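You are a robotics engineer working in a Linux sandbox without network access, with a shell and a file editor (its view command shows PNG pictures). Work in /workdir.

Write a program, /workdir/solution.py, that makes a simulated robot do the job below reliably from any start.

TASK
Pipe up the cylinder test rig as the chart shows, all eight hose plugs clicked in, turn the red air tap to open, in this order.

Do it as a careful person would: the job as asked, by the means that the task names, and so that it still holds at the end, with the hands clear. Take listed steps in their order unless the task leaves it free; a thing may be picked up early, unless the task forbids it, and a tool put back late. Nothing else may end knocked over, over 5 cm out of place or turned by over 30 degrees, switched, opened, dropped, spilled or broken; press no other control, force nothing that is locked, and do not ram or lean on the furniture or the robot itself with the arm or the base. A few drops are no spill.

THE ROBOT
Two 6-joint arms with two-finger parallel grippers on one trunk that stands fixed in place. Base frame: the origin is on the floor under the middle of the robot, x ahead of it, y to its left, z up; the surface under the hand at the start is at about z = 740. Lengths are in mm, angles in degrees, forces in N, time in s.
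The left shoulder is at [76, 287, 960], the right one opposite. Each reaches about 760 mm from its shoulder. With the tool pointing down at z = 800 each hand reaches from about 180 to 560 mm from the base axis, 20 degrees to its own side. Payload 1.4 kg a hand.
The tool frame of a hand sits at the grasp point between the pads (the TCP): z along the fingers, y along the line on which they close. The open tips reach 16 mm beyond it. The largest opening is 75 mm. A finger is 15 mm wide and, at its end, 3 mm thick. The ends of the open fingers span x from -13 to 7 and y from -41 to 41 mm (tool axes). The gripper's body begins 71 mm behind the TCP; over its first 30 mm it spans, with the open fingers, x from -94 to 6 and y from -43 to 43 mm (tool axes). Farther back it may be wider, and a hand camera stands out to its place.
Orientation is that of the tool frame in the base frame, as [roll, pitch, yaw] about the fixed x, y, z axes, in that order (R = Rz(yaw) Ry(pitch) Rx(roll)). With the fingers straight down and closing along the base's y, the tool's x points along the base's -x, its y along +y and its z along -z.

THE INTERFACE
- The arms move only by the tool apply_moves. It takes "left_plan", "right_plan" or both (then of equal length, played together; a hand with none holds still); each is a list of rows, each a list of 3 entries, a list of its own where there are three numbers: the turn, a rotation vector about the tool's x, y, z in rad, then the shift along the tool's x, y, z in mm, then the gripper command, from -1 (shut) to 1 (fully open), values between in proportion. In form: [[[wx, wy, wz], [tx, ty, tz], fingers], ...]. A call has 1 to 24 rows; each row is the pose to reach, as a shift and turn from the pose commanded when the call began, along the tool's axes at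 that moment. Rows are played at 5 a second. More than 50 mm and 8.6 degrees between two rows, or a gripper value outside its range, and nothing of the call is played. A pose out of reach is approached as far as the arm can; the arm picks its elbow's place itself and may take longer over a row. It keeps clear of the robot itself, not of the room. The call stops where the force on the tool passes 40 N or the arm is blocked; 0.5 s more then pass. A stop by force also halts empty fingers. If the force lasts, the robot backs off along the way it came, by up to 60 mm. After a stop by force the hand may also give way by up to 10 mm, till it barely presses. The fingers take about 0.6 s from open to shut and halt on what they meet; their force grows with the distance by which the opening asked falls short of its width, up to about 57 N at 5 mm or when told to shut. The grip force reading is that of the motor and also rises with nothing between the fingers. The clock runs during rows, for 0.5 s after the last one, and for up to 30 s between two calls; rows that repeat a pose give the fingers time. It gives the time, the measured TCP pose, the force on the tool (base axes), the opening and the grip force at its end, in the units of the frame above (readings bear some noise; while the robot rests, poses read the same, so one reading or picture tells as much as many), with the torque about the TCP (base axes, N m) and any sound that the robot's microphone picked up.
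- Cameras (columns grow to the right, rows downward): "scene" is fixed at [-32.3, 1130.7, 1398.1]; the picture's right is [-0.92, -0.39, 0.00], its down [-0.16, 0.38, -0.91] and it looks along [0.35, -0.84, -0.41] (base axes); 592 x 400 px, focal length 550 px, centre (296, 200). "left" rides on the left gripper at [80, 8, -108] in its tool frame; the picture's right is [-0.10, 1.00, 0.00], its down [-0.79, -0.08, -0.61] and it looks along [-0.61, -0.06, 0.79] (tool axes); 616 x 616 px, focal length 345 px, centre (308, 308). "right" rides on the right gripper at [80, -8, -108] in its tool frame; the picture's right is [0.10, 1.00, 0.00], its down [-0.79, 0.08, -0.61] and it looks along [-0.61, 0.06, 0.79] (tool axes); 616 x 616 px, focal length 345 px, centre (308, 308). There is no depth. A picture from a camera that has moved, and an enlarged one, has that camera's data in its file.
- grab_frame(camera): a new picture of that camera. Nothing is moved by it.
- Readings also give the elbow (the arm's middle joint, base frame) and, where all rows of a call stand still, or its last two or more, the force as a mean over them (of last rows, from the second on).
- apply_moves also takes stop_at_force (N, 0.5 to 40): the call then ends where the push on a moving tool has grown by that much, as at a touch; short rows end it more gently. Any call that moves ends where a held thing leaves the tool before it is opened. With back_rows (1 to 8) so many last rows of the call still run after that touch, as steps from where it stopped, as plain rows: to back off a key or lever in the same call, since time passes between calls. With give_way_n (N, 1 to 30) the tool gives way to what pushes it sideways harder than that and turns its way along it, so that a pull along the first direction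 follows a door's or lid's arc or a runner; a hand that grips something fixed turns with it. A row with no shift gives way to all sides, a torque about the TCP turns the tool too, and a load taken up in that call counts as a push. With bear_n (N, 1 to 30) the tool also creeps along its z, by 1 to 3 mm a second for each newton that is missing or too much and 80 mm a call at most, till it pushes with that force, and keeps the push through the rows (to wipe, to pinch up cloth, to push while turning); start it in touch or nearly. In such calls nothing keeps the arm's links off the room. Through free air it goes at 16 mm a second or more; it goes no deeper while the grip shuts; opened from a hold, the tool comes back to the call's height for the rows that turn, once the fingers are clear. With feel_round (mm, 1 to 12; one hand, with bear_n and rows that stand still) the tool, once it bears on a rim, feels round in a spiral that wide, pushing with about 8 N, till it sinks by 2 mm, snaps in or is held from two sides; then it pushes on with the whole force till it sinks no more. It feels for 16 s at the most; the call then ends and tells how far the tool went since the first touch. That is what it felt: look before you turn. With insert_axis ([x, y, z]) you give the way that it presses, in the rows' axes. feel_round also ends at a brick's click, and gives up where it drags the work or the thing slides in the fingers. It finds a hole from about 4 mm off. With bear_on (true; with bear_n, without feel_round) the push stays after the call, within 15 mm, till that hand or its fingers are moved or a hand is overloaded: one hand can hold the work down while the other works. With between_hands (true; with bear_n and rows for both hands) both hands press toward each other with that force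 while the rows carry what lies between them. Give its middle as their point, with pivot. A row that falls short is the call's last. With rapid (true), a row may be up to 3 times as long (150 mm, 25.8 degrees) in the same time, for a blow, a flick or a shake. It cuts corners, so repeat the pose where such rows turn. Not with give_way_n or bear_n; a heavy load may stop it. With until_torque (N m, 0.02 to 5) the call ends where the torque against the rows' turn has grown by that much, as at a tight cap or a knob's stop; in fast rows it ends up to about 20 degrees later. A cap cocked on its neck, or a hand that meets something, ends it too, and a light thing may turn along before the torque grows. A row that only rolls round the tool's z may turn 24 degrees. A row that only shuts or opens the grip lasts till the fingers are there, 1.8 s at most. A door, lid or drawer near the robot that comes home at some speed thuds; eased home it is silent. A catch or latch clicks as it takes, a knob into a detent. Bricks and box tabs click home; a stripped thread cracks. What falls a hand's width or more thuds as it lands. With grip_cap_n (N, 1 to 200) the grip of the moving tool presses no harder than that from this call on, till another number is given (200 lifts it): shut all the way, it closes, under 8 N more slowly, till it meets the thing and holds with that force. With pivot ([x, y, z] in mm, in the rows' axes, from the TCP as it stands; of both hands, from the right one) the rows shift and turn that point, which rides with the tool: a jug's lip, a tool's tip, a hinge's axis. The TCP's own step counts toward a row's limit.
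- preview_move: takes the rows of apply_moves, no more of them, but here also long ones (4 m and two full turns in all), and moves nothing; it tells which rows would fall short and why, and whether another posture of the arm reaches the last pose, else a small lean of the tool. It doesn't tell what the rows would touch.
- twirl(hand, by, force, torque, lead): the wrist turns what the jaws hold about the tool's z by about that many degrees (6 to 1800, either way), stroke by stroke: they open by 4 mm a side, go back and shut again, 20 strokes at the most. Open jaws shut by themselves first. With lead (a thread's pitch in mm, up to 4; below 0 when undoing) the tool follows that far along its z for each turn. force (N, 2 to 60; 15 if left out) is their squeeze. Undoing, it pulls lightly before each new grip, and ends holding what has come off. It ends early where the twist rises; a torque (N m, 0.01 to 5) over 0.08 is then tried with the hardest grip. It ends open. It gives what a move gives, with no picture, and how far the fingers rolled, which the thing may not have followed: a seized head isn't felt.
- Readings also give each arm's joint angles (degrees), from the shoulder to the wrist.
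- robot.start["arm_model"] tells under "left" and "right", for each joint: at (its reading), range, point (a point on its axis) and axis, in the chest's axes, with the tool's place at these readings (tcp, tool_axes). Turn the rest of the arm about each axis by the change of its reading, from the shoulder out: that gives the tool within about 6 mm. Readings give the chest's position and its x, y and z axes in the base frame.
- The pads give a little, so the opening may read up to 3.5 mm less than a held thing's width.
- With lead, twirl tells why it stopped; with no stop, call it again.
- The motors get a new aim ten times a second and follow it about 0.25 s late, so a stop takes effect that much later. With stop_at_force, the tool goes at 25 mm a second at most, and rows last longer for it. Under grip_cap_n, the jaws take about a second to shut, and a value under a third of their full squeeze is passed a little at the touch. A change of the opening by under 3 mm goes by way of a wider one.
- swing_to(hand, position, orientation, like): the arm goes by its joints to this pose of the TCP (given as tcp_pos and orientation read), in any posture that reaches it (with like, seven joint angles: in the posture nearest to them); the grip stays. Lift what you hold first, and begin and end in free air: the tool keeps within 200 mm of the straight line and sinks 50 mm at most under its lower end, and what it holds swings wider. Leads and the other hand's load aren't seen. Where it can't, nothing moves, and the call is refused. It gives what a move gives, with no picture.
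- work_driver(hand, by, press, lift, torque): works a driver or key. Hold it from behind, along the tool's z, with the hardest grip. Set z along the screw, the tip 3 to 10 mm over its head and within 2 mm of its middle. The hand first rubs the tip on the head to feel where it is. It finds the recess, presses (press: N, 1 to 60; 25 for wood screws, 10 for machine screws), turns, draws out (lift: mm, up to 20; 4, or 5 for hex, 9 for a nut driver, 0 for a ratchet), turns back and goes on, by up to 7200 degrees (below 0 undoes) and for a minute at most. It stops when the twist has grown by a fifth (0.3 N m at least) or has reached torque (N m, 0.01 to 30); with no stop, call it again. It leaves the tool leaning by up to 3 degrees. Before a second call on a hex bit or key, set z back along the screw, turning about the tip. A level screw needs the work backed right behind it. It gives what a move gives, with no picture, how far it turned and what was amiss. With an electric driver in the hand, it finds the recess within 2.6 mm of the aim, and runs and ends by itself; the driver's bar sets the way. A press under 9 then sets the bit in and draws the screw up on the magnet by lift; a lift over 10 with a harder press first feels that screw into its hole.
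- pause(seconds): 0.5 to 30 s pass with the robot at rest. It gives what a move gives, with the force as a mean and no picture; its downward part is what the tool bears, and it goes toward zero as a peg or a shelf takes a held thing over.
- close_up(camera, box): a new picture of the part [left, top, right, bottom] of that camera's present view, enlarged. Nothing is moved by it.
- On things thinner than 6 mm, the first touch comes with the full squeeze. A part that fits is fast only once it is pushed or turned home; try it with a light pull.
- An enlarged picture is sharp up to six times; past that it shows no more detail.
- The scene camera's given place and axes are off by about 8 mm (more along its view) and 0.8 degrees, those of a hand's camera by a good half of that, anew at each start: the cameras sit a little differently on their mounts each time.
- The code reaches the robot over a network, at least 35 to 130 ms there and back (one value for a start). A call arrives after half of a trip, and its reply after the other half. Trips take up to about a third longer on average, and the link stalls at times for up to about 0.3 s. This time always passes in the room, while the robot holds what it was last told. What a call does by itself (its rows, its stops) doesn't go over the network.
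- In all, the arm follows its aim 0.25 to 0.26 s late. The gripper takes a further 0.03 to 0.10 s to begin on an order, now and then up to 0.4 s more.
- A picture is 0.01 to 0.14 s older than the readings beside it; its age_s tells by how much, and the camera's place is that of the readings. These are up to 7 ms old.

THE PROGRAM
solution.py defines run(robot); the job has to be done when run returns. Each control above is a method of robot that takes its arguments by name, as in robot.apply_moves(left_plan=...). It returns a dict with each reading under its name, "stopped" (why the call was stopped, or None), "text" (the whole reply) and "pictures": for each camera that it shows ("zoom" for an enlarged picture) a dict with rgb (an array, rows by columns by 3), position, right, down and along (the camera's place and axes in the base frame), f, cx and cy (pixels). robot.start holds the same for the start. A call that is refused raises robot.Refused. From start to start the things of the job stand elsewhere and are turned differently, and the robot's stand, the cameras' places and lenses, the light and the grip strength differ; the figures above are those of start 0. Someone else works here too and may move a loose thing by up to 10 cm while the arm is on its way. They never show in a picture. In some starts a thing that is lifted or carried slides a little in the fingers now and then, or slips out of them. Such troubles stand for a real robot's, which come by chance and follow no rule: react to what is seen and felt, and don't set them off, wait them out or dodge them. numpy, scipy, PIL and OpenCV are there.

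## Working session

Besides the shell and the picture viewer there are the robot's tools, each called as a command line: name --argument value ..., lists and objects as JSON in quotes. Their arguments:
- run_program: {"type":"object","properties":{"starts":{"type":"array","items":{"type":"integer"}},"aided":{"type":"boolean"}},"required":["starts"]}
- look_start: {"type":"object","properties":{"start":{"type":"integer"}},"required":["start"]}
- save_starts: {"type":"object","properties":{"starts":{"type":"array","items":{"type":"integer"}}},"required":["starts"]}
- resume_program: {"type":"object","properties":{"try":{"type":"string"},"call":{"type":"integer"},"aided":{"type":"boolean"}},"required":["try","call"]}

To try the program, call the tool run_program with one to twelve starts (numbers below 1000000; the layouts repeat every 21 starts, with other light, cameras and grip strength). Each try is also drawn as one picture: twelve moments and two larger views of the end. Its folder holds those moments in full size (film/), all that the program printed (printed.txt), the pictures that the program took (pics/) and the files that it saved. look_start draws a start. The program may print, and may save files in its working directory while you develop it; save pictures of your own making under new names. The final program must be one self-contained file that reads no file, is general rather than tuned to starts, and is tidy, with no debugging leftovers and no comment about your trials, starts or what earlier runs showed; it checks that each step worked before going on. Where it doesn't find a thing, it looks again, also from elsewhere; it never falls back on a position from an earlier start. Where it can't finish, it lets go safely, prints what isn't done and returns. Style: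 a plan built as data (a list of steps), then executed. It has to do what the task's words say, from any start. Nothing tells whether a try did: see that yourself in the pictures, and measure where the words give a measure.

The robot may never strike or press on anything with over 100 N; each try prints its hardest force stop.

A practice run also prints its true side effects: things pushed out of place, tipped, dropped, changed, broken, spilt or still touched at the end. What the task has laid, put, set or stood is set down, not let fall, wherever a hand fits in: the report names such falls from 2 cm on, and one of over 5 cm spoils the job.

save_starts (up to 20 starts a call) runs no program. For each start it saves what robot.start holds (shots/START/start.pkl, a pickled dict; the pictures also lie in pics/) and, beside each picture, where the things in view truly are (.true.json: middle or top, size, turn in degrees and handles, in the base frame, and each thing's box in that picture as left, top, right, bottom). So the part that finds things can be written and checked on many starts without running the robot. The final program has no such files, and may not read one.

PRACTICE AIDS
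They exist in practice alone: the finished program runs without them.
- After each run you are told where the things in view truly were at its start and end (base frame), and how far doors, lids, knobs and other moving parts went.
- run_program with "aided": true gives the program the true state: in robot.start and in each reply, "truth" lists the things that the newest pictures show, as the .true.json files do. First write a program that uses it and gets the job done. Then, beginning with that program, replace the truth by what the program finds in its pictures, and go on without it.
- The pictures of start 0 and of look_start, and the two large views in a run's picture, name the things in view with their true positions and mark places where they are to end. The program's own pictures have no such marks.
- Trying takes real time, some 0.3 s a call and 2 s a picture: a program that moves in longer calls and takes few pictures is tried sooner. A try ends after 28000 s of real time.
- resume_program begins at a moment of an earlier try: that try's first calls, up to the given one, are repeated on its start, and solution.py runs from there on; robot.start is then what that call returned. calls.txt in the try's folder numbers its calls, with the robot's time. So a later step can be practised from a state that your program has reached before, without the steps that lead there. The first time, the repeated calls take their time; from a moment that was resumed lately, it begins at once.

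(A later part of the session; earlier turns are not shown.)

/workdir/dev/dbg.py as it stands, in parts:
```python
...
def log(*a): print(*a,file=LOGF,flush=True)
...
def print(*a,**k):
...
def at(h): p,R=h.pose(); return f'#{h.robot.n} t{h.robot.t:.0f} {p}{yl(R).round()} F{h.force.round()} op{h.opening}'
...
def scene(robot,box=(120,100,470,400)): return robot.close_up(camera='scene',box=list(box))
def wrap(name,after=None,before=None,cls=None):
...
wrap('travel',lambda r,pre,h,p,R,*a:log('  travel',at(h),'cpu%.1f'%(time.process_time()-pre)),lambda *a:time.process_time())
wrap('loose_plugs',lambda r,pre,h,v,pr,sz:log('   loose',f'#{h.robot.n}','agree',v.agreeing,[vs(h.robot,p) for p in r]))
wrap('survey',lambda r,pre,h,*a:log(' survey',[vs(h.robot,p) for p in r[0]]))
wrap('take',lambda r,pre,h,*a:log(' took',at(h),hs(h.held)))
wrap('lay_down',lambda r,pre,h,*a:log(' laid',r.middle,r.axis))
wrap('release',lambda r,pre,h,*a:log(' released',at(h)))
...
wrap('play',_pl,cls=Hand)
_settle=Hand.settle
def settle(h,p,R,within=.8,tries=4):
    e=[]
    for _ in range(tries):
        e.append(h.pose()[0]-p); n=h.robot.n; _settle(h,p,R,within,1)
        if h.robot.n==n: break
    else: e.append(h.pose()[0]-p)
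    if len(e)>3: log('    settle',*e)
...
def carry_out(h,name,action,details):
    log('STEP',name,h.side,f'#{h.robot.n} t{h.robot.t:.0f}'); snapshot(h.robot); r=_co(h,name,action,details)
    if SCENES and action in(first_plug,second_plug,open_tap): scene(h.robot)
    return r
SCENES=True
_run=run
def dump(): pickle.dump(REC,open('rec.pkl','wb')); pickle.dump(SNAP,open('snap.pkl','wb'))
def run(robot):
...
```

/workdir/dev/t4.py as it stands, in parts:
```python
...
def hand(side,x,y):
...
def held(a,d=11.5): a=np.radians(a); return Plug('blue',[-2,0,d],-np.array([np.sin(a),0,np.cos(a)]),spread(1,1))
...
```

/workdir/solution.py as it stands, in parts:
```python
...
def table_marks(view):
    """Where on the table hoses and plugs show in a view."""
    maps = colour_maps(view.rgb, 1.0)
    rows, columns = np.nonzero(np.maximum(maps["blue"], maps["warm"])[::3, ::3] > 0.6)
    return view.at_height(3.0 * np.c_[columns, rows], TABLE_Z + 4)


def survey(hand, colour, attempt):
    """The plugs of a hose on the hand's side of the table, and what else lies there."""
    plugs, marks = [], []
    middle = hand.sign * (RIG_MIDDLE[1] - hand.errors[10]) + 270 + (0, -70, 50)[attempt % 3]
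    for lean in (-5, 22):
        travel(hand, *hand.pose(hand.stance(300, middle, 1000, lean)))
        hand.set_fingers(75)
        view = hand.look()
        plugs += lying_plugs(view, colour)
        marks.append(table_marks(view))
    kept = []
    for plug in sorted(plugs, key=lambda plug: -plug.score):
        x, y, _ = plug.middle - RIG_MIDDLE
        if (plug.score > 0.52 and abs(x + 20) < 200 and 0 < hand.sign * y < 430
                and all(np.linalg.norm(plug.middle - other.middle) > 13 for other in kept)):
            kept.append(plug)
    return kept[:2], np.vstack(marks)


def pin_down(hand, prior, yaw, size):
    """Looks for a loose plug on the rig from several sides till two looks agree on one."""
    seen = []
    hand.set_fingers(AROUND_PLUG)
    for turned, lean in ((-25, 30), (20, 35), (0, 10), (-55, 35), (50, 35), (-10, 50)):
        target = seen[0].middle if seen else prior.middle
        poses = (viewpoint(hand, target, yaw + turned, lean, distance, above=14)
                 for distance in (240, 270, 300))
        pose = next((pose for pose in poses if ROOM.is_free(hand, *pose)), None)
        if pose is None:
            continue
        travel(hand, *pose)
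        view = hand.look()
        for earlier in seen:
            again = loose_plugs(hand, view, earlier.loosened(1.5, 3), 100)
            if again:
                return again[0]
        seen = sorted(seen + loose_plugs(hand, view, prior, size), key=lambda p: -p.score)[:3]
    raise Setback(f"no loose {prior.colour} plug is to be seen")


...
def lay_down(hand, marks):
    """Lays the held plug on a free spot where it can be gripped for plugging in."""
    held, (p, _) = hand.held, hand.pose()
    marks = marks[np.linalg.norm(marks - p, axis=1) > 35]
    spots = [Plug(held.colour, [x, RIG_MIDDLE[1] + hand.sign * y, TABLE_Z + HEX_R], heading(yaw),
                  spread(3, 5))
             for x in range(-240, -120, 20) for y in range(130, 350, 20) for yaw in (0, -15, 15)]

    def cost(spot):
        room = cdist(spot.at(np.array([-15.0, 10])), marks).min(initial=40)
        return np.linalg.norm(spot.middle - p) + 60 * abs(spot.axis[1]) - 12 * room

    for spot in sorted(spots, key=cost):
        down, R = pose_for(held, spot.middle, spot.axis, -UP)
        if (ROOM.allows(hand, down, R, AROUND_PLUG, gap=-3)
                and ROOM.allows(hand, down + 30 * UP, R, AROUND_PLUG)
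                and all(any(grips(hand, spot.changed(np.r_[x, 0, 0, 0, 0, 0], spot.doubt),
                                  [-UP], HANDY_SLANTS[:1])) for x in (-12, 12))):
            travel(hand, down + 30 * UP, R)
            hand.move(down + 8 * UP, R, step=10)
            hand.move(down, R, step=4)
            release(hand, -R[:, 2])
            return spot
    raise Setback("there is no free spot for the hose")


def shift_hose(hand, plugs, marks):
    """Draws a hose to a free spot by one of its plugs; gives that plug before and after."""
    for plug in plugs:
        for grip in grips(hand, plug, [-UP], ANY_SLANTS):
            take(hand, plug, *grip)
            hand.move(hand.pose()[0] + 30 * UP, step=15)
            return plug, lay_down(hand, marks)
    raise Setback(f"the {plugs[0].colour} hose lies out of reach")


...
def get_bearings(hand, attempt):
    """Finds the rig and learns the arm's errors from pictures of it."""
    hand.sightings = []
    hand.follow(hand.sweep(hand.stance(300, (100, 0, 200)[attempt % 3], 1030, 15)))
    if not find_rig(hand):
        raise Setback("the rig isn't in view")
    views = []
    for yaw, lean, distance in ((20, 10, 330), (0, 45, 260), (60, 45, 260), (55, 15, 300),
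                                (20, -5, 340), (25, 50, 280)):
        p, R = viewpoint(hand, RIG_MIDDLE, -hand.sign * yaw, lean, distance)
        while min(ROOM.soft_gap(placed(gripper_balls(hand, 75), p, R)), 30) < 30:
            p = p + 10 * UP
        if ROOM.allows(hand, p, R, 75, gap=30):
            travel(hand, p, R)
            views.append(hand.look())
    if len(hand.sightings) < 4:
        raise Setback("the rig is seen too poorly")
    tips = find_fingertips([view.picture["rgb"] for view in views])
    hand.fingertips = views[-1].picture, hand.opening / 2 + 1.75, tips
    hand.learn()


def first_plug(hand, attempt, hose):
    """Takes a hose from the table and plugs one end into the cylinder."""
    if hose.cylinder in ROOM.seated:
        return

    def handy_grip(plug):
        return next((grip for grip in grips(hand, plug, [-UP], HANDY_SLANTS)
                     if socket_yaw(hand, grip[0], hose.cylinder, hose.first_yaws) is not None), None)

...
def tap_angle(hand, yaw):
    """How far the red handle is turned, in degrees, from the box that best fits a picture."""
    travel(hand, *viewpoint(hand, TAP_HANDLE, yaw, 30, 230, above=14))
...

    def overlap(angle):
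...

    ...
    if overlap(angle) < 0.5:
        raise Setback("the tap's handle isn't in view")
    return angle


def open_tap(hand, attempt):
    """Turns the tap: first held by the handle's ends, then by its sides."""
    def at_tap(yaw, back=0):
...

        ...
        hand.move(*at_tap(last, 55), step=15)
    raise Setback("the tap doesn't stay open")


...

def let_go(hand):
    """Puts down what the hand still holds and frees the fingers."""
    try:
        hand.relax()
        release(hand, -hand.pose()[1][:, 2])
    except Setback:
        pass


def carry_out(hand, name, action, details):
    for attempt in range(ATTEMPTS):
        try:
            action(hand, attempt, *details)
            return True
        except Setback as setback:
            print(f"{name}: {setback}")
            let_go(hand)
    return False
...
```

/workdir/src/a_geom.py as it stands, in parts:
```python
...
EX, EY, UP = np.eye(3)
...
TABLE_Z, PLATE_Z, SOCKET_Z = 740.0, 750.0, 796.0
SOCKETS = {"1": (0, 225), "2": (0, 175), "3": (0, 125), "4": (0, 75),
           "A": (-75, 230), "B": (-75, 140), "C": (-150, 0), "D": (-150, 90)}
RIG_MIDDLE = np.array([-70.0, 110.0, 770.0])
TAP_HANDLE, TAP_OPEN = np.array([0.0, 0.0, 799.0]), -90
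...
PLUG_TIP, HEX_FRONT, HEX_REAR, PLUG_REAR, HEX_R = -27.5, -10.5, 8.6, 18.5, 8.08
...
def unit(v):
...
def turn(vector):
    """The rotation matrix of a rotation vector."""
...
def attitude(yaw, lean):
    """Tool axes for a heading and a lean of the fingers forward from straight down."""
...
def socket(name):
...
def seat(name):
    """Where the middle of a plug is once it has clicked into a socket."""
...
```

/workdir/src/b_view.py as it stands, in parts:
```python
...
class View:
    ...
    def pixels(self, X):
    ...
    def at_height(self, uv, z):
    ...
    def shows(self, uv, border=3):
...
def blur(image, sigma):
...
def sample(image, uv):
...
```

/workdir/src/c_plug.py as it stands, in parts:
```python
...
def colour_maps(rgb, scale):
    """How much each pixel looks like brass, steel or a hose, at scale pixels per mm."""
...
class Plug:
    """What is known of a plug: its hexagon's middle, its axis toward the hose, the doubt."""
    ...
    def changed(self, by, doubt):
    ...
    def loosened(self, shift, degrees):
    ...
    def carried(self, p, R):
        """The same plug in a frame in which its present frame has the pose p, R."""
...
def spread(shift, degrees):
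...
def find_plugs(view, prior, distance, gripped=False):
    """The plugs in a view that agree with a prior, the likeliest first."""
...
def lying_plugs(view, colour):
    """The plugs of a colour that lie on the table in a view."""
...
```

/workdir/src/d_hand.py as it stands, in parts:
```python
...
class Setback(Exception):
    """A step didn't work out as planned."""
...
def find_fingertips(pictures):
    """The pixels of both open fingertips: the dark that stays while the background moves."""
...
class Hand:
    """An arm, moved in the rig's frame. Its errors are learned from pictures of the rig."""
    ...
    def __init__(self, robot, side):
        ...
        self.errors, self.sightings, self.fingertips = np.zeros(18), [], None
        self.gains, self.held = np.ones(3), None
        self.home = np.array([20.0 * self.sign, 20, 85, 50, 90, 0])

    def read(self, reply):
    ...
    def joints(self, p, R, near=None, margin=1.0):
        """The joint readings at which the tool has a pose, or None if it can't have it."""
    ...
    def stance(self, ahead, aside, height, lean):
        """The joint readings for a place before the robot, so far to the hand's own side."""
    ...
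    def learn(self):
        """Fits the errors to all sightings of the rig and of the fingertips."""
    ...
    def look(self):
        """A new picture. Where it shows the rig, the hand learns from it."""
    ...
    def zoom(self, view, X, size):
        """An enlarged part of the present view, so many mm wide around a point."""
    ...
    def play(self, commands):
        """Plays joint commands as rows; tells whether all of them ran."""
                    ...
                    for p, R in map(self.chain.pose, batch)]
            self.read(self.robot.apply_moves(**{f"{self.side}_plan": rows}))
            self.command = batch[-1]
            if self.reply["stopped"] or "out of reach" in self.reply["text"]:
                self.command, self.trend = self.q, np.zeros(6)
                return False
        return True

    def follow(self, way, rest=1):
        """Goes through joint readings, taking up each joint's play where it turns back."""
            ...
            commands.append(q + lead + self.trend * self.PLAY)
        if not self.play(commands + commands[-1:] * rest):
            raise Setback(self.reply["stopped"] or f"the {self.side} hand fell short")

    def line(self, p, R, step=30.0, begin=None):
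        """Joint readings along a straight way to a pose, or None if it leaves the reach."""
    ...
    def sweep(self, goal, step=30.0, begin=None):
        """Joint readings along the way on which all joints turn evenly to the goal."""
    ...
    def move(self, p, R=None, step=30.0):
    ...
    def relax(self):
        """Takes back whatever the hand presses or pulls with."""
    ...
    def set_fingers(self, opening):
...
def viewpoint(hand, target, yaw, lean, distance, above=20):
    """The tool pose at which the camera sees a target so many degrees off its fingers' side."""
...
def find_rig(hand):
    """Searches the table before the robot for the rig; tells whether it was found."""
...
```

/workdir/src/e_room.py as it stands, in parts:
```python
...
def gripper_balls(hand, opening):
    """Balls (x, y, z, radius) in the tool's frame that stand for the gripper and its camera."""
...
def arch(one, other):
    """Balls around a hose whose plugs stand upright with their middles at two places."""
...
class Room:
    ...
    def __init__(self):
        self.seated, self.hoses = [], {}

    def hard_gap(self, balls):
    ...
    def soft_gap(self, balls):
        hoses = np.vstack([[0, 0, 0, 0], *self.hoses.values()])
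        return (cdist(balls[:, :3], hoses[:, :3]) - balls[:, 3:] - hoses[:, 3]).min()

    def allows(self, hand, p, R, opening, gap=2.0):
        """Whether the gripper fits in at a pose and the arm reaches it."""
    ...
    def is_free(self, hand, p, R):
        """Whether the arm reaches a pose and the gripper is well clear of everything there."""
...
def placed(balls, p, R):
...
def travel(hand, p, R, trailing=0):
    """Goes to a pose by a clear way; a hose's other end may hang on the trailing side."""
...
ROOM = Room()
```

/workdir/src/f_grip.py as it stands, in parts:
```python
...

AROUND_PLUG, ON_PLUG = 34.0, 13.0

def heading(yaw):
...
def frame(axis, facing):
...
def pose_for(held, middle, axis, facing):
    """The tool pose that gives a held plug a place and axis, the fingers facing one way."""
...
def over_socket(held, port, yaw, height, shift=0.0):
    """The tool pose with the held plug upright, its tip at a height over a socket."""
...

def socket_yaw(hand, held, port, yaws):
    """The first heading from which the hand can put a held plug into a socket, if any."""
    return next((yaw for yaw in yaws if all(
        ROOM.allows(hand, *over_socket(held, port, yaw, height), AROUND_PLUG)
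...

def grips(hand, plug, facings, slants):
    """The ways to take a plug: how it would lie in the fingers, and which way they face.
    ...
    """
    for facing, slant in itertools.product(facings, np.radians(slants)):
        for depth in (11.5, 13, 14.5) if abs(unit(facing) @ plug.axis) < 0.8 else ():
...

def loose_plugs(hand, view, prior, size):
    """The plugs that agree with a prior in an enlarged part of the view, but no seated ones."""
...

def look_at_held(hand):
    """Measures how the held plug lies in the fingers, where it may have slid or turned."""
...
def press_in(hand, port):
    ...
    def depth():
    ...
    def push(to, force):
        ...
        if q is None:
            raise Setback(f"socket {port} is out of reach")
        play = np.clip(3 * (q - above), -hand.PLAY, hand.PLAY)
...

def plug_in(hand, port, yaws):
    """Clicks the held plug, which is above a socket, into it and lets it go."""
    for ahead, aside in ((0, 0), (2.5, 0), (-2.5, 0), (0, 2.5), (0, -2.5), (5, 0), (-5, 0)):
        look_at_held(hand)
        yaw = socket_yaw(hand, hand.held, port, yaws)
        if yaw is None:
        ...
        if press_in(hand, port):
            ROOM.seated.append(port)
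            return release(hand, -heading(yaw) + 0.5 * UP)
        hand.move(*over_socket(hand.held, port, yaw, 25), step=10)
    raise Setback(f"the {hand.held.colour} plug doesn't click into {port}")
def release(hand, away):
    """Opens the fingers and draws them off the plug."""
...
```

View /workdir/view/a.png

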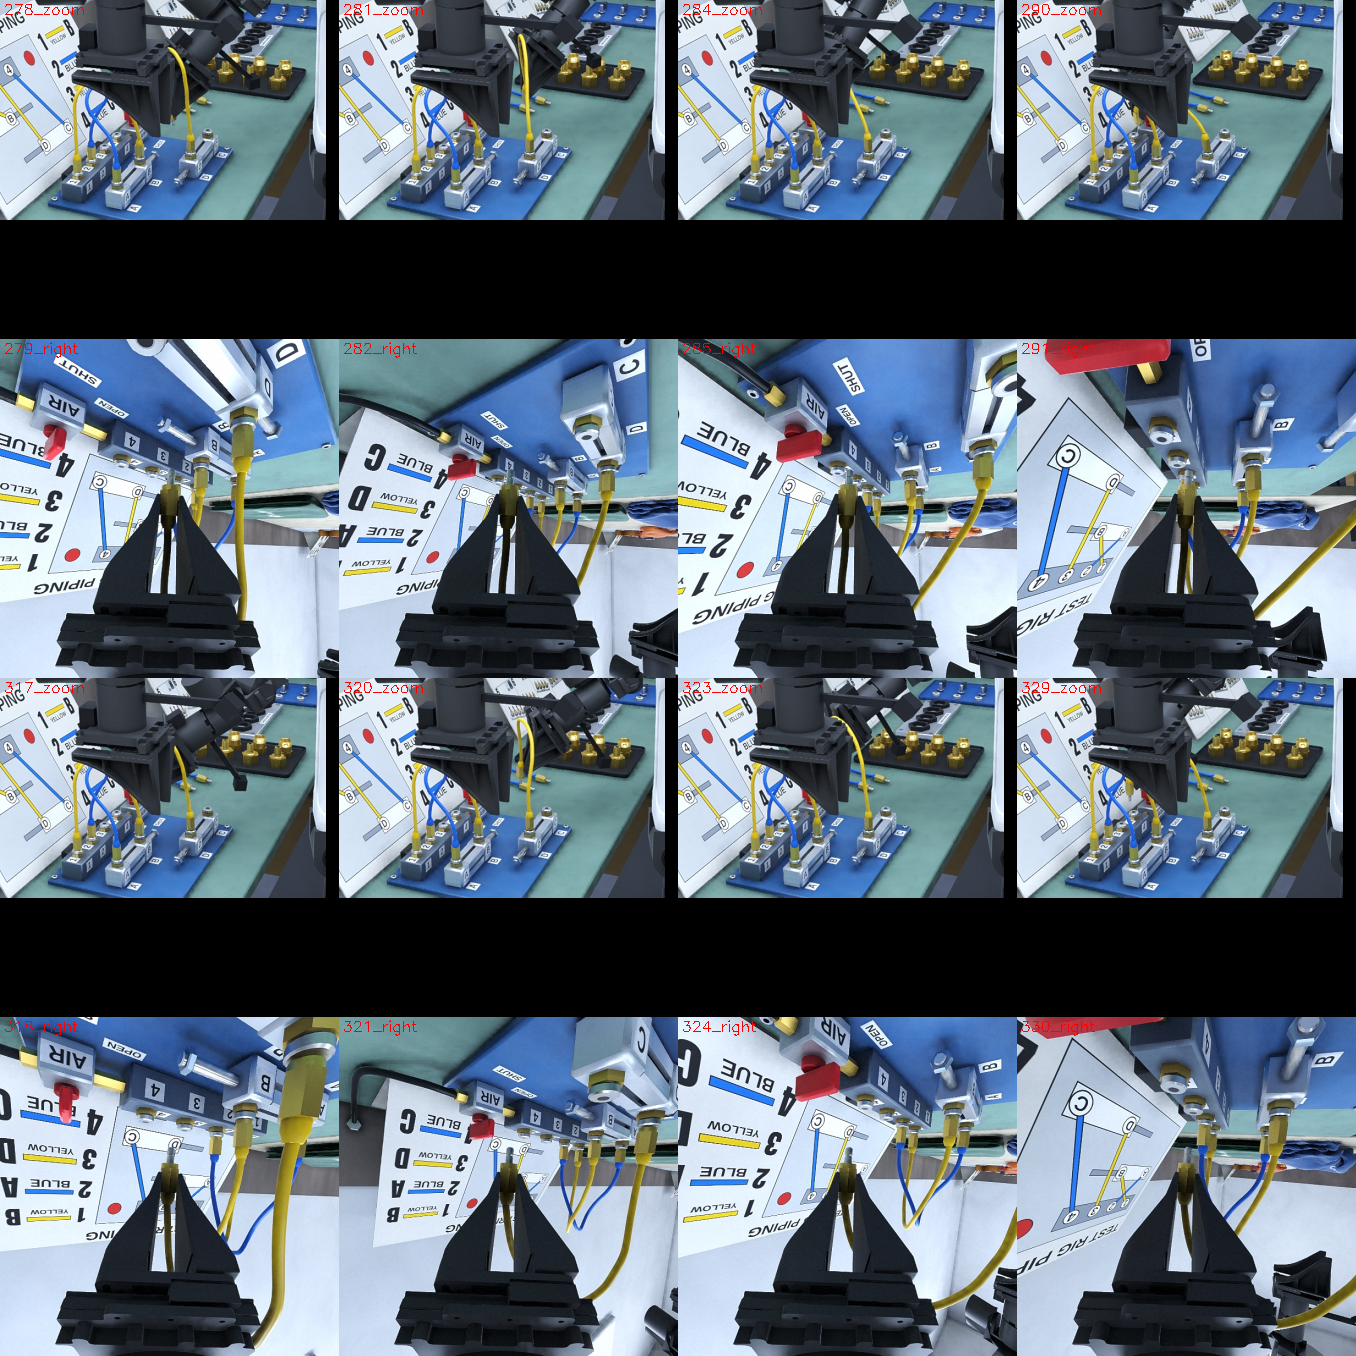

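```bash
cd /workdir && cp -r src src_017 && python3 - <<'E'
def sub(f,a,b):
    s=open(f).read(); assert s.count(a)==1,(f,a,s.count(a)); open(f,'w').write(s.replace(a,b))
# hand
sub('src/d_hand.py',"self.gains, self.held = np.ones(3), None","self.gains, self.held, self.trail = np.ones(3), None, []")
sub('src/d_hand.py',"""            self.read(self.robot.apply_moves(**{f"{self.side}_plan": rows}))
""","""            try:
                self.read(self.robot.apply_moves(**{f"{self.side}_plan": rows}))
            except self.robot.Refused as refusal:
                raise Setback(f"a move was refused: {refusal}")
""")
sub('src/d_hand.py',"""        if not self.play(commands + commands[-1:] * rest):""","""        self.trail += way if self.held else []
        if not self.play(commands + commands[-1:] * rest):""")
sub('src/e_room.py',"self.seated, self.hoses = [], {}","self.seated, self.hoses = [], {}")
sub('src/f_grip.py',"AROUND_PLUG, ON_PLUG = 34.0, 13.0","AROUND_PLUG, ON_PLUG = 30.0, 13.0")
sub('src/f_grip.py',"for facing, slant in itertools.product(facings, np.radians(slants)):","for slant, facing in itertools.product(np.radians(slants), facings):")
s=open('src/f_grip.py').read()
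a=s.index("def loose_plugs("); b=s.index("def look_at_held(")
s=s[:a]+'''def is_loose(view, plug):
    """Whether a plug in a view is another than those in the sockets."""
    ray = unit(plug.middle - view.t)
    return all(np.linalg.norm(np.cross(ray, seat(port) - view.t)) > 10 for port in ROOM.seated)


def loose_plugs(hand, view, prior, size, least=0.48):
    """The loose plugs that agree with a prior, in an enlarged part of the view."""
    near = hand.zoom(view, prior.middle, size)
    return [plug for plug in find_plugs(near, prior, near.depth(prior.middle))
            if plug.score > least and is_loose(view, plug)]


def take(hand, plug, held, facing):
    """Grips a plug, after a last look from close by, and lifts it a little."""
    hand.set_fingers(AROUND_PLUG)
    p, R = pose_for(held, plug.middle, plug.axis, facing)
    travel(hand, p - 45 * R[:, 2], R)
    prior = Plug(plug.colour, plug.middle, plug.axis, spread([7, 7, 1.5], [7, 7, 3]))
    plugs = loose_plugs(hand, hand.look(), prior, 110)
    if not plugs:
        raise Setback(f"the {plug.colour} plug is no longer where it was seen")
    plug = plugs[0]
    p, R = pose_for(held, plug.middle, plug.axis, facing)
    hand.move(p - 22 * R[:, 2], R, step=15)
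    hand.settle(p - 22 * R[:, 2], R, within=2)
    hand.move(p, R, step=7)
    hand.settle(p, R, within=1.2, tries=2)
    p, R = hand.pose()
    hand.set_fingers(0)
    if abs(hand.opening - ON_PLUG) > 2.5:
        raise Setback(f"the fingers shut to {hand.opening:.0f} mm instead of on a plug")
    found = plug.carried(-R.T @ p, R.T)
    hand.held = Plug(plug.colour, found.middle * [1, 0, 1], unit(found.axis * [1, 0, 1]),
                     held.doubt)
    hand.trail = [hand.q]
    hand.move(p + 30 * UP, step=12)


'''+s[b:]
s+='''

def let_go(hand):
    """Frees the fingers. A plug that they still hold is first taken back the way it came."""
    try:
        hand.relax()
        if hand.held and hand.opening > ON_PLUG - 4:
            here = np.abs(np.array(hand.trail) - hand.q).max(1).argmin()
            hand.follow(hand.trail[here::-1])
    except Setback as setback:
        print(f"putting the plug back: {setback}")
    try:
        if hand.grip == -1 or ROOM.hard_gap(placed(gripper_balls(hand, 0), *hand.pose())) < 15:
            release(hand, 0.3 * UP - hand.pose()[1][:, 2])
    except Setback as setback:
        print(f"letting go: {setback}")
'''
open('src/f_grip.py','w').write(s)
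E
cat > src/g_job.py <<'E'
# ---------------------------------------------------------------- finding the hoses

def table_marks(view):
    """Where on the table hoses and plugs show in a view."""
    maps = colour_maps(view.rgb, 1.0)
    rows, columns = np.nonzero(np.maximum(maps["blue"], maps["warm"])[::3, ::3] > 0.6)
    return view.at_height(3.0 * np.c_[columns, rows], TABLE_Z + 4)


def survey(hand, colour, attempt):
    """The plugs of a hose on the hand's side of the table, and what else lies there."""
    plugs, marks = [], []
    middle = hand.sign * (RIG_MIDDLE[1] - hand.errors[10]) + 270 + (0, -70, 50)[attempt % 3]
    for lean in (-5, 22):
        travel(hand, *hand.pose(hand.stance(300, middle, 1000, lean)))
        hand.set_fingers(75)
        view = hand.look()
        plugs += [plug for plug in lying_plugs(view, colour) if is_loose(view, plug)]
        marks.append(table_marks(view))
    kept = []
    for plug in sorted(plugs, key=lambda plug: -plug.score):
        x, y, _ = plug.middle - RIG_MIDDLE
        if (plug.score > 0.52 and abs(x + 20) < 200 and 0 < hand.sign * y < 430
                and ROOM.hard_gap(np.r_[plug.middle, 0][None]) > 3
                and all(np.linalg.norm(plug.middle - other.middle) > 13 for other in kept)):
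            kept.append(plug)
    return kept[:2], np.vstack(marks)


def look_from(hand, target, yaw, lean, nearest):
    """A view of a target from one side, or None where the hand has no room for that."""
    for distance in nearest + np.arange(0, 100, 30):
        pose = viewpoint(hand, target, yaw, lean, distance, above=14)
        if ROOM.is_free(hand, *pose):
            travel(hand, *pose)
            return hand.look()
    return None


def pin_down(hand, prior, yaw, size):
    """Looks for a loose plug on the rig from several sides till two looks agree on one."""
    seen = []
    hand.set_fingers(AROUND_PLUG)
    for turned, lean in ((-25, 35), (20, 40), (0, 15), (-55, 35), (50, 35), (-5, 55)):
        view = look_from(hand, (seen + [prior])[0].middle, yaw + turned, lean, 240)
        if view:
            for earlier in seen:
                again = loose_plugs(hand, view, earlier.loosened(1.5, 5), 100)
                if again:
                    return again[0]
            seen = sorted(seen + loose_plugs(hand, view, prior, size), key=lambda p: -p.score)[:3]
    raise Setback(f"no loose {prior.colour} plug is to be seen")


# ---------------------------------------------------------------- bringing a plug within reach

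HANDY_SLANTS = (63, 67, 71)
ANY_SLANTS = (75, 85, 95, 105, 115, 125, 135, 60, -90, -105, -75, -120, -60, -45, 45, 30)


def any_grip(hand, plug):
    """Some way to take a plug, from above where that can be done."""
    around = [heading(-hand.sign * yaw) for yaw in (45, 20, 70, 0, 90, -20, -45)]
    return next(itertools.chain(grips(hand, plug, [-UP], ANY_SLANTS),
                                grips(hand, plug, around, (50, 40, 60, 30, 75, 15))), None)


def lay_down(hand, marks):
    """Lays the held plug on a free spot of the table where it can be gripped for plugging in."""
    held, (p, _) = hand.held, hand.pose()
    marks = marks[np.linalg.norm((marks - p)[:, :2], axis=1) > 30]
    spots = [Plug(held.colour, [x, RIG_MIDDLE[1] + hand.sign * y, TABLE_Z + HEX_R], heading(yaw),
                  spread(3, 5))
             for x in range(-230, -110, 20) for y in range(215, 340, 20) for yaw in (0, -15, 15)]

    def cost(spot):
        room = cdist(spot.at(np.array([-15.0, 10])), marks).min(initial=35)
        return np.linalg.norm(spot.middle - p) + 60 * abs(spot.axis[1]) - 12 * room

    for spot in sorted(spots, key=cost):
        down, R = pose_for(held, spot.middle, spot.axis, -UP)
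        if (ROOM.allows(hand, down, R, AROUND_PLUG, gap=-3)
                and ROOM.allows(hand, down + 30 * UP, R, AROUND_PLUG)
                and all(any(grips(hand, spot.changed(np.r_[x, 0, 0, 0, 0, 0], spot.doubt),
                                  [-UP], HANDY_SLANTS[:1])) for x in (-12, 12))):
            travel(hand, down + 30 * UP, R)
            hand.move(down + 8 * UP, R, step=10)
            hand.move(down, R, step=4)
            return release(hand, -R[:, 2])
    raise Setback("there is no free spot for the hose")


def shift_hose(hand, plugs, marks):
    """Draws a hose to a free spot of the table by one of its plugs."""
    for plug in plugs:
        grip = any_grip(hand, plug)
        if grip:
            take(hand, plug, *grip)
            if plug.middle[2] > PLATE_Z + 4:
                hand.move(hand.pose()[0] + 110 * UP)
            return lay_down(hand, marks)
    raise Setback(f"the {plugs[0].colour} hose lies out of reach")


def stand_aside(hand, plug, spot):
    """Stands the free end of a hose on an open spot of the rig's plate."""
    grip = any_grip(hand, plug)
    if not grip:
        raise Setback(f"the free {plug.colour} plug can't be gripped")
    take(hand, plug, *grip)
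    facing = hand.pose()[1] @ frame(hand.held.axis, UP)[:, 1]
    for place in ((*plug.middle[:2], 850), (*spot, 850), (*spot, PLATE_Z - PLUG_TIP + 3)):
        hand.move(*pose_for(hand.held, np.array(place), UP, facing), step=15)
    release(hand, 0.3 * UP - hand.pose()[1][:, 2])


# ---------------------------------------------------------------- the steps

def park(hand, attempt=0):
    goal = hand.stance(280, 380, 1020, 0)
    if hand.sightings:
        travel(hand, *hand.pose(goal))
    else:
        hand.follow(hand.sweep(goal))


def get_bearings(hand, attempt):
    """Finds the rig and learns the arm's errors from pictures of it."""
    if hand.fingertips:
        return
    hand.sightings = []
    hand.set_fingers(75)
    hand.follow(hand.sweep(hand.stance(300, (100, 0, 200)[attempt % 3], 1030, 15)))
    if not find_rig(hand):
        raise Setback("the rig isn't in view")
    views = []
    for yaw, lean, distance in ((20, 10, 330), (0, 45, 260), (60, 45, 260), (55, 15, 300),
                                (20, -5, 340), (25, 50, 280)):
        p, R = viewpoint(hand, RIG_MIDDLE, -hand.sign * yaw, lean, distance)
        while ROOM.soft_gap(placed(gripper_balls(hand, 75), p, R)) < 30:
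            p = p + 10 * UP
        if ROOM.allows(hand, p, R, 75, gap=30):
            travel(hand, p, R)
            views.append(hand.look())
    if len(hand.sightings) < 4:
        raise Setback("the rig is seen too poorly")
    tips = find_fingertips([view.picture["rgb"] for view in views])
    if len(tips) < 2:
        raise Setback("the fingertips aren't in view")
    hand.fingertips = views[-1].picture, hand.opening / 2 + 1.75, tips
    hand.learn()


def fetch_hose(hand, attempt, hose):
    """Takes a hose by the plug that leaves its other end on the trailing side."""
    def handy_grip(plug):
        return next((grip for grip in grips(hand, plug, [-UP], HANDY_SLANTS)
                     if socket_yaw(hand, grip[0], hose.cylinder) is not None), None)

    for shifts in range(3):
        plugs, marks = survey(hand, hose.colour, attempt)
        if len(plugs) == 1 and shifts == 0:
            more, _ = survey(hand, hose.colour, attempt + 1)
            plugs += [plug for plug in more if np.linalg.norm(plug.middle - plugs[0].middle) > 13][:1]
        if plugs:
            centre = np.mean([plug.middle for plug in plugs], 0)
            plugs.sort(key=lambda p: -hose.trailing * np.cross(p.axis, centre - p.middle)[2])
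            grip = handy_grip(plugs[0]) if len(plugs) + shifts > 1 else None
            if grip:
                return take(hand, plugs[0], *grip)
        else:
            on_rig = Plug(hose.colour, RIG_MIDDLE + [-40, 70 * hand.sign, 0], np.zeros(3),
                          spread([70, 70, 14], [60, 60, 30]))
            plugs = [pin_down(hand, on_rig, -40 * hand.sign, 330)]
        shift_hose(hand, plugs, marks)
    raise Setback(f"the {hose.colour} hose can't be gripped for plugging in")


def first_plug(hand, attempt, hose):
    """Takes a hose from the table and plugs one end into the cylinder."""
    port = hose.cylinder
    if port in ROOM.seated or hose.valve in ROOM.seated:
        return
    fetch_hose(hand, attempt, hose)
    yaw = socket_yaw(hand, hand.held, port)
    if yaw is None:
        raise Setback(f"socket {port} is out of reach")
    # The hanging end comes down a little way off, so that it doesn't land on the cylinder.
    aside = heading(yaw + 90 * hose.trailing)
    hand.move(hand.pose()[0] + 30 * UP, step=20)
    travel(hand, *over_socket(hand.held, port, yaw, 85, 25 * aside - 40 * heading(yaw)),
           hose.trailing)
    hand.move(*over_socket(hand.held, port, yaw, 85, 25 * aside))
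    hand.move(*over_socket(hand.held, port, yaw, 10, 25 * aside), step=15)
    plug_in(hand, port, hose, socket(port) + 52 * aside - 19 * UP)


def second_plug(hand, attempt, hose):
    """Takes the free end of a hose that stands on the rig and plugs it in, too."""
    fixed, port = sorted((hose.cylinder, hose.valve), key=lambda port: port not in ROOM.seated)
    if port in ROOM.seated:
        return
    if fixed not in ROOM.seated:
        raise Setback(f"the {hose.colour} hose isn't on the rig")
    near = Plug(hose.colour, ROOM.hoses[hose][1], UP, spread([15, 15, 10], [14, 14, 2]))
    far = Plug(hose.colour, socket(fixed) - 12 * UP, UP, spread([55, 55, 16], [30, 30, 12]))
    plug = pin_down(hand, far if attempt % 2 else near, hose.grip_yaws[0], 280 if attempt % 2 else 130)
    ROOM.hoses[hose] = seat(fixed), plug.middle
    # At a smaller slant the hose would be caught between the fingers' roots.
    grip = next((grip for grip in grips(hand, plug, [heading(yaw) for yaw in hose.grip_yaws],
                                        (63, 60, 57))
                 if socket_yaw(hand, grip[0], port) is not None), None)
    if not grip:
        stand_aside(hand, plug, hose.open_spot)
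        ROOM.hoses[hose] = seat(fixed), np.array([*hose.open_spot, PLATE_Z - PLUG_TIP])
        raise Setback(f"the free {hose.colour} plug had to be moved first")
    take(hand, plug, *grip)
    yaw = socket_yaw(hand, hand.held, port)
    if yaw is None:
        raise Setback(f"socket {port} is out of reach")
    corners = [(*plug.middle[:2], 860), *(hose.detour if port == hose.valve else ()),
               socket(port) + 64 * UP - 30 * heading(yaw)]
    for part, corner in zip(np.linspace(0, 1, len(corners)), corners):
        hand.move(*pose_for(hand.held, np.array(corner), UP,
                            (1 - part) * grip[1] + part * heading(yaw)), step=20)
    hand.move(*over_socket(hand.held, port, yaw, 25), step=15)
    plug_in(hand, port, hose, seat(fixed))


def check_plugs(hand, attempt):
    """Strikes off the sockets in which no plug is to be seen any more."""
    shares = {port: [] for port in ROOM.seated}
    for yaw, lean in ((10, 45), (35, 50), (60, 45), (25, 25)):
        view = look_from(hand, RIG_MIDDLE + 30 * UP, -hand.sign * yaw, lean, 320)
        for port in shares if view else ():
            uv = view.pixels(socket(port) + np.outer((1, 4, 9, 14, 19), UP))
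            if view.shows(uv).all():
                shares[port].append(sample(colour_maps(view.rgb, 1.0)["warm"], uv[None]).mean())
    ROOM.seated = [port for port in shares if not shares[port] or np.median(shares[port]) > 0.45]


def tap_angle(hand, yaw):
    """How far the red handle is turned, in degrees, from the box that best fits a picture."""
    travel(hand, *viewpoint(hand, TAP_HANDLE, yaw, 30, 230, above=14))
    view = hand.zoom(hand.look(), TAP_HANDLE, 90)
    r, g, b = np.moveaxis(blur(view.rgb, 1.5), 2, 0)
    red = (r > 1.7 * g + 10) & (r > 1.5 * b + 10)
    corners = np.array(list(itertools.product((-26, 20), (-4, 4), (-10, 10))), float)

    def overlap(angle):
        uv = view.pixels(TAP_HANDLE + corners @ turn(UP * np.radians(angle)).T)
        box = cv2.fillConvexPoly(np.zeros(red.shape, np.uint8), cv2.convexHull(uv.astype(int)), 1)
        return (red & (box > 0)).sum() / (red | (box > 0)).sum()

    angle = max(range(-110, 21), key=overlap)
    if overlap(angle) < 0.5:
        raise Setback("the tap's handle isn't in view")
    return angle


def open_tap(hand, attempt):
    """Turns the tap: first held by the handle's ends, then by its sides."""
    def at_tap(yaw, back=0):
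        R = attitude(yaw, 50)
        return TAP_HANDLE + 2 * UP - R @ [-2, 0, 8 + back], R

    if len(ROOM.seated) < len(SOCKETS):
        raise Setback("the tap stays shut, since a plug is missing")
    for stroke in range(5):
        hand.set_fingers(66)
        angle = tap_angle(hand, (75, 55, 90)[attempt % 3])
        if angle < TAP_OPEN + 3 + stroke // 2:
            return
        first, last = (90 + angle, 20) if angle > -45 else (90, 74)
        travel(hand, *at_tap(first, 55))
        hand.move(*at_tap(first, 25), step=15)
        hand.settle(*at_tap(first, 25), within=2)
        hand.move(*at_tap(first), step=8)
        hand.set_fingers(0)
        way = [hand.q]
        for yaw in np.linspace(first, last, 3 + int(abs(first - last) / 4))[1:]:
            way += hand.line(*at_tap(yaw), begin=way[-1]) or []
        hand.follow(way[1:], rest=2)
        hand.relax()
        hand.set_fingers(66)
        hand.move(*at_tap(last, 55), step=15)
    raise Setback("the tap doesn't stay open")
E
cat > src/h_plan.py <<'E'
# ---------------------------------------------------------------- the plan

class Hose(NamedTuple):
    """A line of the chart, and how the hand goes about it."""
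    colour: str
    cylinder: str
    valve: str
    trailing: int           # the free end hangs to the hand's left (1) or right (-1)
    open_spot: tuple        # where the free end stands clear on the rig's plate
    grip_yaws: tuple        # headings from which it is then taken, in order of choice
    detour: tuple = ()      # corners that keep its hose off the fingers and earlier hoses


LEFT_BLUE = Hose("blue", "A", "2", -1, (-124, 212), (-20, -5, -35, 10, -50, 25))
LEFT_YELLOW = Hose("yellow", "B", "1", 1, (-115, 180), (0, -15, 15, -30, 30),
                   ((-125, 225, 890), (-80, 285, 900)))
RIGHT_YELLOW = Hose("yellow", "D", "3", -1, (-100, 55), (75, 60, 90, 45, 30),
                    ((-90, -30, 860), (-30, 15, 870), (-10, 70, 865)))
RIGHT_BLUE = Hose("blue", "C", "4", -1, (-98, -12), (75, 60, 90, 45, 30),
                  ((-85, -100, 860), (-20, -55, 870), (-5, 10, 875)))

PLAN = [
    ("make room", "right", park),
    ("find the rig", "left", get_bearings),
    ("blue hose into A", "left", first_plug, LEFT_BLUE),
    ("blue hose into 2", "left", second_plug, LEFT_BLUE),
    ("yellow hose into B", "left", first_plug, LEFT_YELLOW),
    ("yellow hose into 1", "left", second_plug, LEFT_YELLOW),
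    ("make room", "left", park),
    ("find the rig", "right", get_bearings),
    ("yellow hose into D", "right", first_plug, RIGHT_YELLOW),
    ("yellow hose into 3", "right", second_plug, RIGHT_YELLOW),
    ("blue hose into C", "right", first_plug, RIGHT_BLUE),
    ("blue hose into 4", "right", second_plug, RIGHT_BLUE),
    ("check the plugs", "right", check_plugs),
    ("open the air tap", "right", open_tap),
    ("take the hand clear", "right", park),
]
ATTEMPTS, ROUNDS = 6, 2


def carry_out(hand, name, action, details):
    """Tries a step till it has worked; tells whether it has."""
    for attempt in range(ATTEMPTS):
        try:
            action(hand, attempt, *details)
            return True
        except Setback as setback:
            print(f"{name}: {setback}")
            let_go(hand)
    return False


def run(robot):
    """Goes through the plan, and once more if a step fails: steps that are done do nothing."""
    hands = {side: Hand(robot, side) for side in ("left", "right")}
    for _ in range(ROUNDS):
        for number, (name, side, action, *details) in enumerate(PLAN):
            if not carry_out(hands[side], name, action, details):
                if hands[side].fingertips:
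                    carry_out(hands[side], "check the plugs", check_plugs, ())
                carry_out(hands[side], "take the hand clear", park, ())
                break
        else:
            print("The rig is piped up and the tap is open.")
            return
    print("Not done:", "; ".join(step[0] for step in PLAN[number:]))
E
python3 - <<'E'
def sub(f,a,b):
    s=open(f).read(); assert s.count(a)==1,(f,a,s.count(a)); open(f,'w').write(s.replace(a,b))
sub('/workdir/src/e_room.py',"hoses = np.vstack([[0, 0, 0, 0], *self.hoses.values()])","hoses = np.vstack([[0, 0, 0, 0]] + [arch(*ends) for ends in self.hoses.values()])")
sub('/workdir/src/a_geom.py',"RIG_MIDDLE = ","""# Headings from which a hand comes to each socket, in order of choice.
APPROACHES = {"A": (-65, -55, -75, -45), "2": (5, -5, 15, -15), "B": (30, 25, 20, 15),
              "1": (-65, -55, -75, -45), "D": (55, 65, 45, 35), "3": (70, 65, 60, 55),
              "C": (70, 60, 80, 50), "4": (90, 80, 70, 60)}
RIG_MIDDLE = """)
f='/workdir/src/f_grip.py'
sub(f,"def socket_yaw(hand, held, port, yaws):","def socket_yaw(hand, held, port):")
sub(f,"for yaw in yaws if all(","for yaw in APPROACHES[port] if all(")
sub(f,'''def plug_in(hand, port, yaws):
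    """Clicks the held plug, which is above a socket, into it and lets it go."""''','''def plug_in(hand, port, hose, other_end):
    """Clicks the held plug, which is above a socket, into it and lets it go."""''')
sub(f,"socket_yaw(hand, hand.held, port, yaws)","socket_yaw(hand, hand.held, port)")
sub(f,"""            ROOM.seated.append(port)
""","""            ROOM.seated.append(port)
            ROOM.hoses[hose] = seat(port), other_end
""")
f='/workdir/dev/dbg.py'
sub(f,"lambda r,pre,h,v,pr,sz:log(","lambda r,pre,h,v,pr,sz,*a:log(")
sub(f,"wrap('lay_down',lambda r,pre,h,*a:log(' laid',r.middle,r.axis))","wrap('lay_down',lambda r,pre,h,*a:log(' laid'))\nwrap('check_plugs',lambda r,pre,h,*a:log(' checked',ROOM.seated))")
sub(f,"""        e.append(h.pose()[0]-p); n=h.robot.n; _settle(h,p,R,within,1)
        if h.robot.n==n: break""","""        e.append(h.pose()[0]-p); n=h.robot.n; q0,t0,c0,g=h.q,h.trend,h.command,h.joints(p,R); _settle(h,p,R,within,1)
        if h.robot.n==n: break
        SET.append((h.side,n,q0,g,h.q,t0,h.trend,c0,h.command))""")
sub(f,"_settle=Hand.settle","_settle=Hand.settle; SET=[]")
sub(f,"def dump(): ","def dump(): pickle.dump(SET,open('set.pkl','wb')); ")
sub(f,"    if SCENES and action in(first_plug,second_plug,open_tap): scene(h.robot)","    if SCENES and action in(first_plug,second_plug): scene(h.robot,(200,130,420,330))")
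E
./mk.sh dev/none.py
```

```text
(no output)
```

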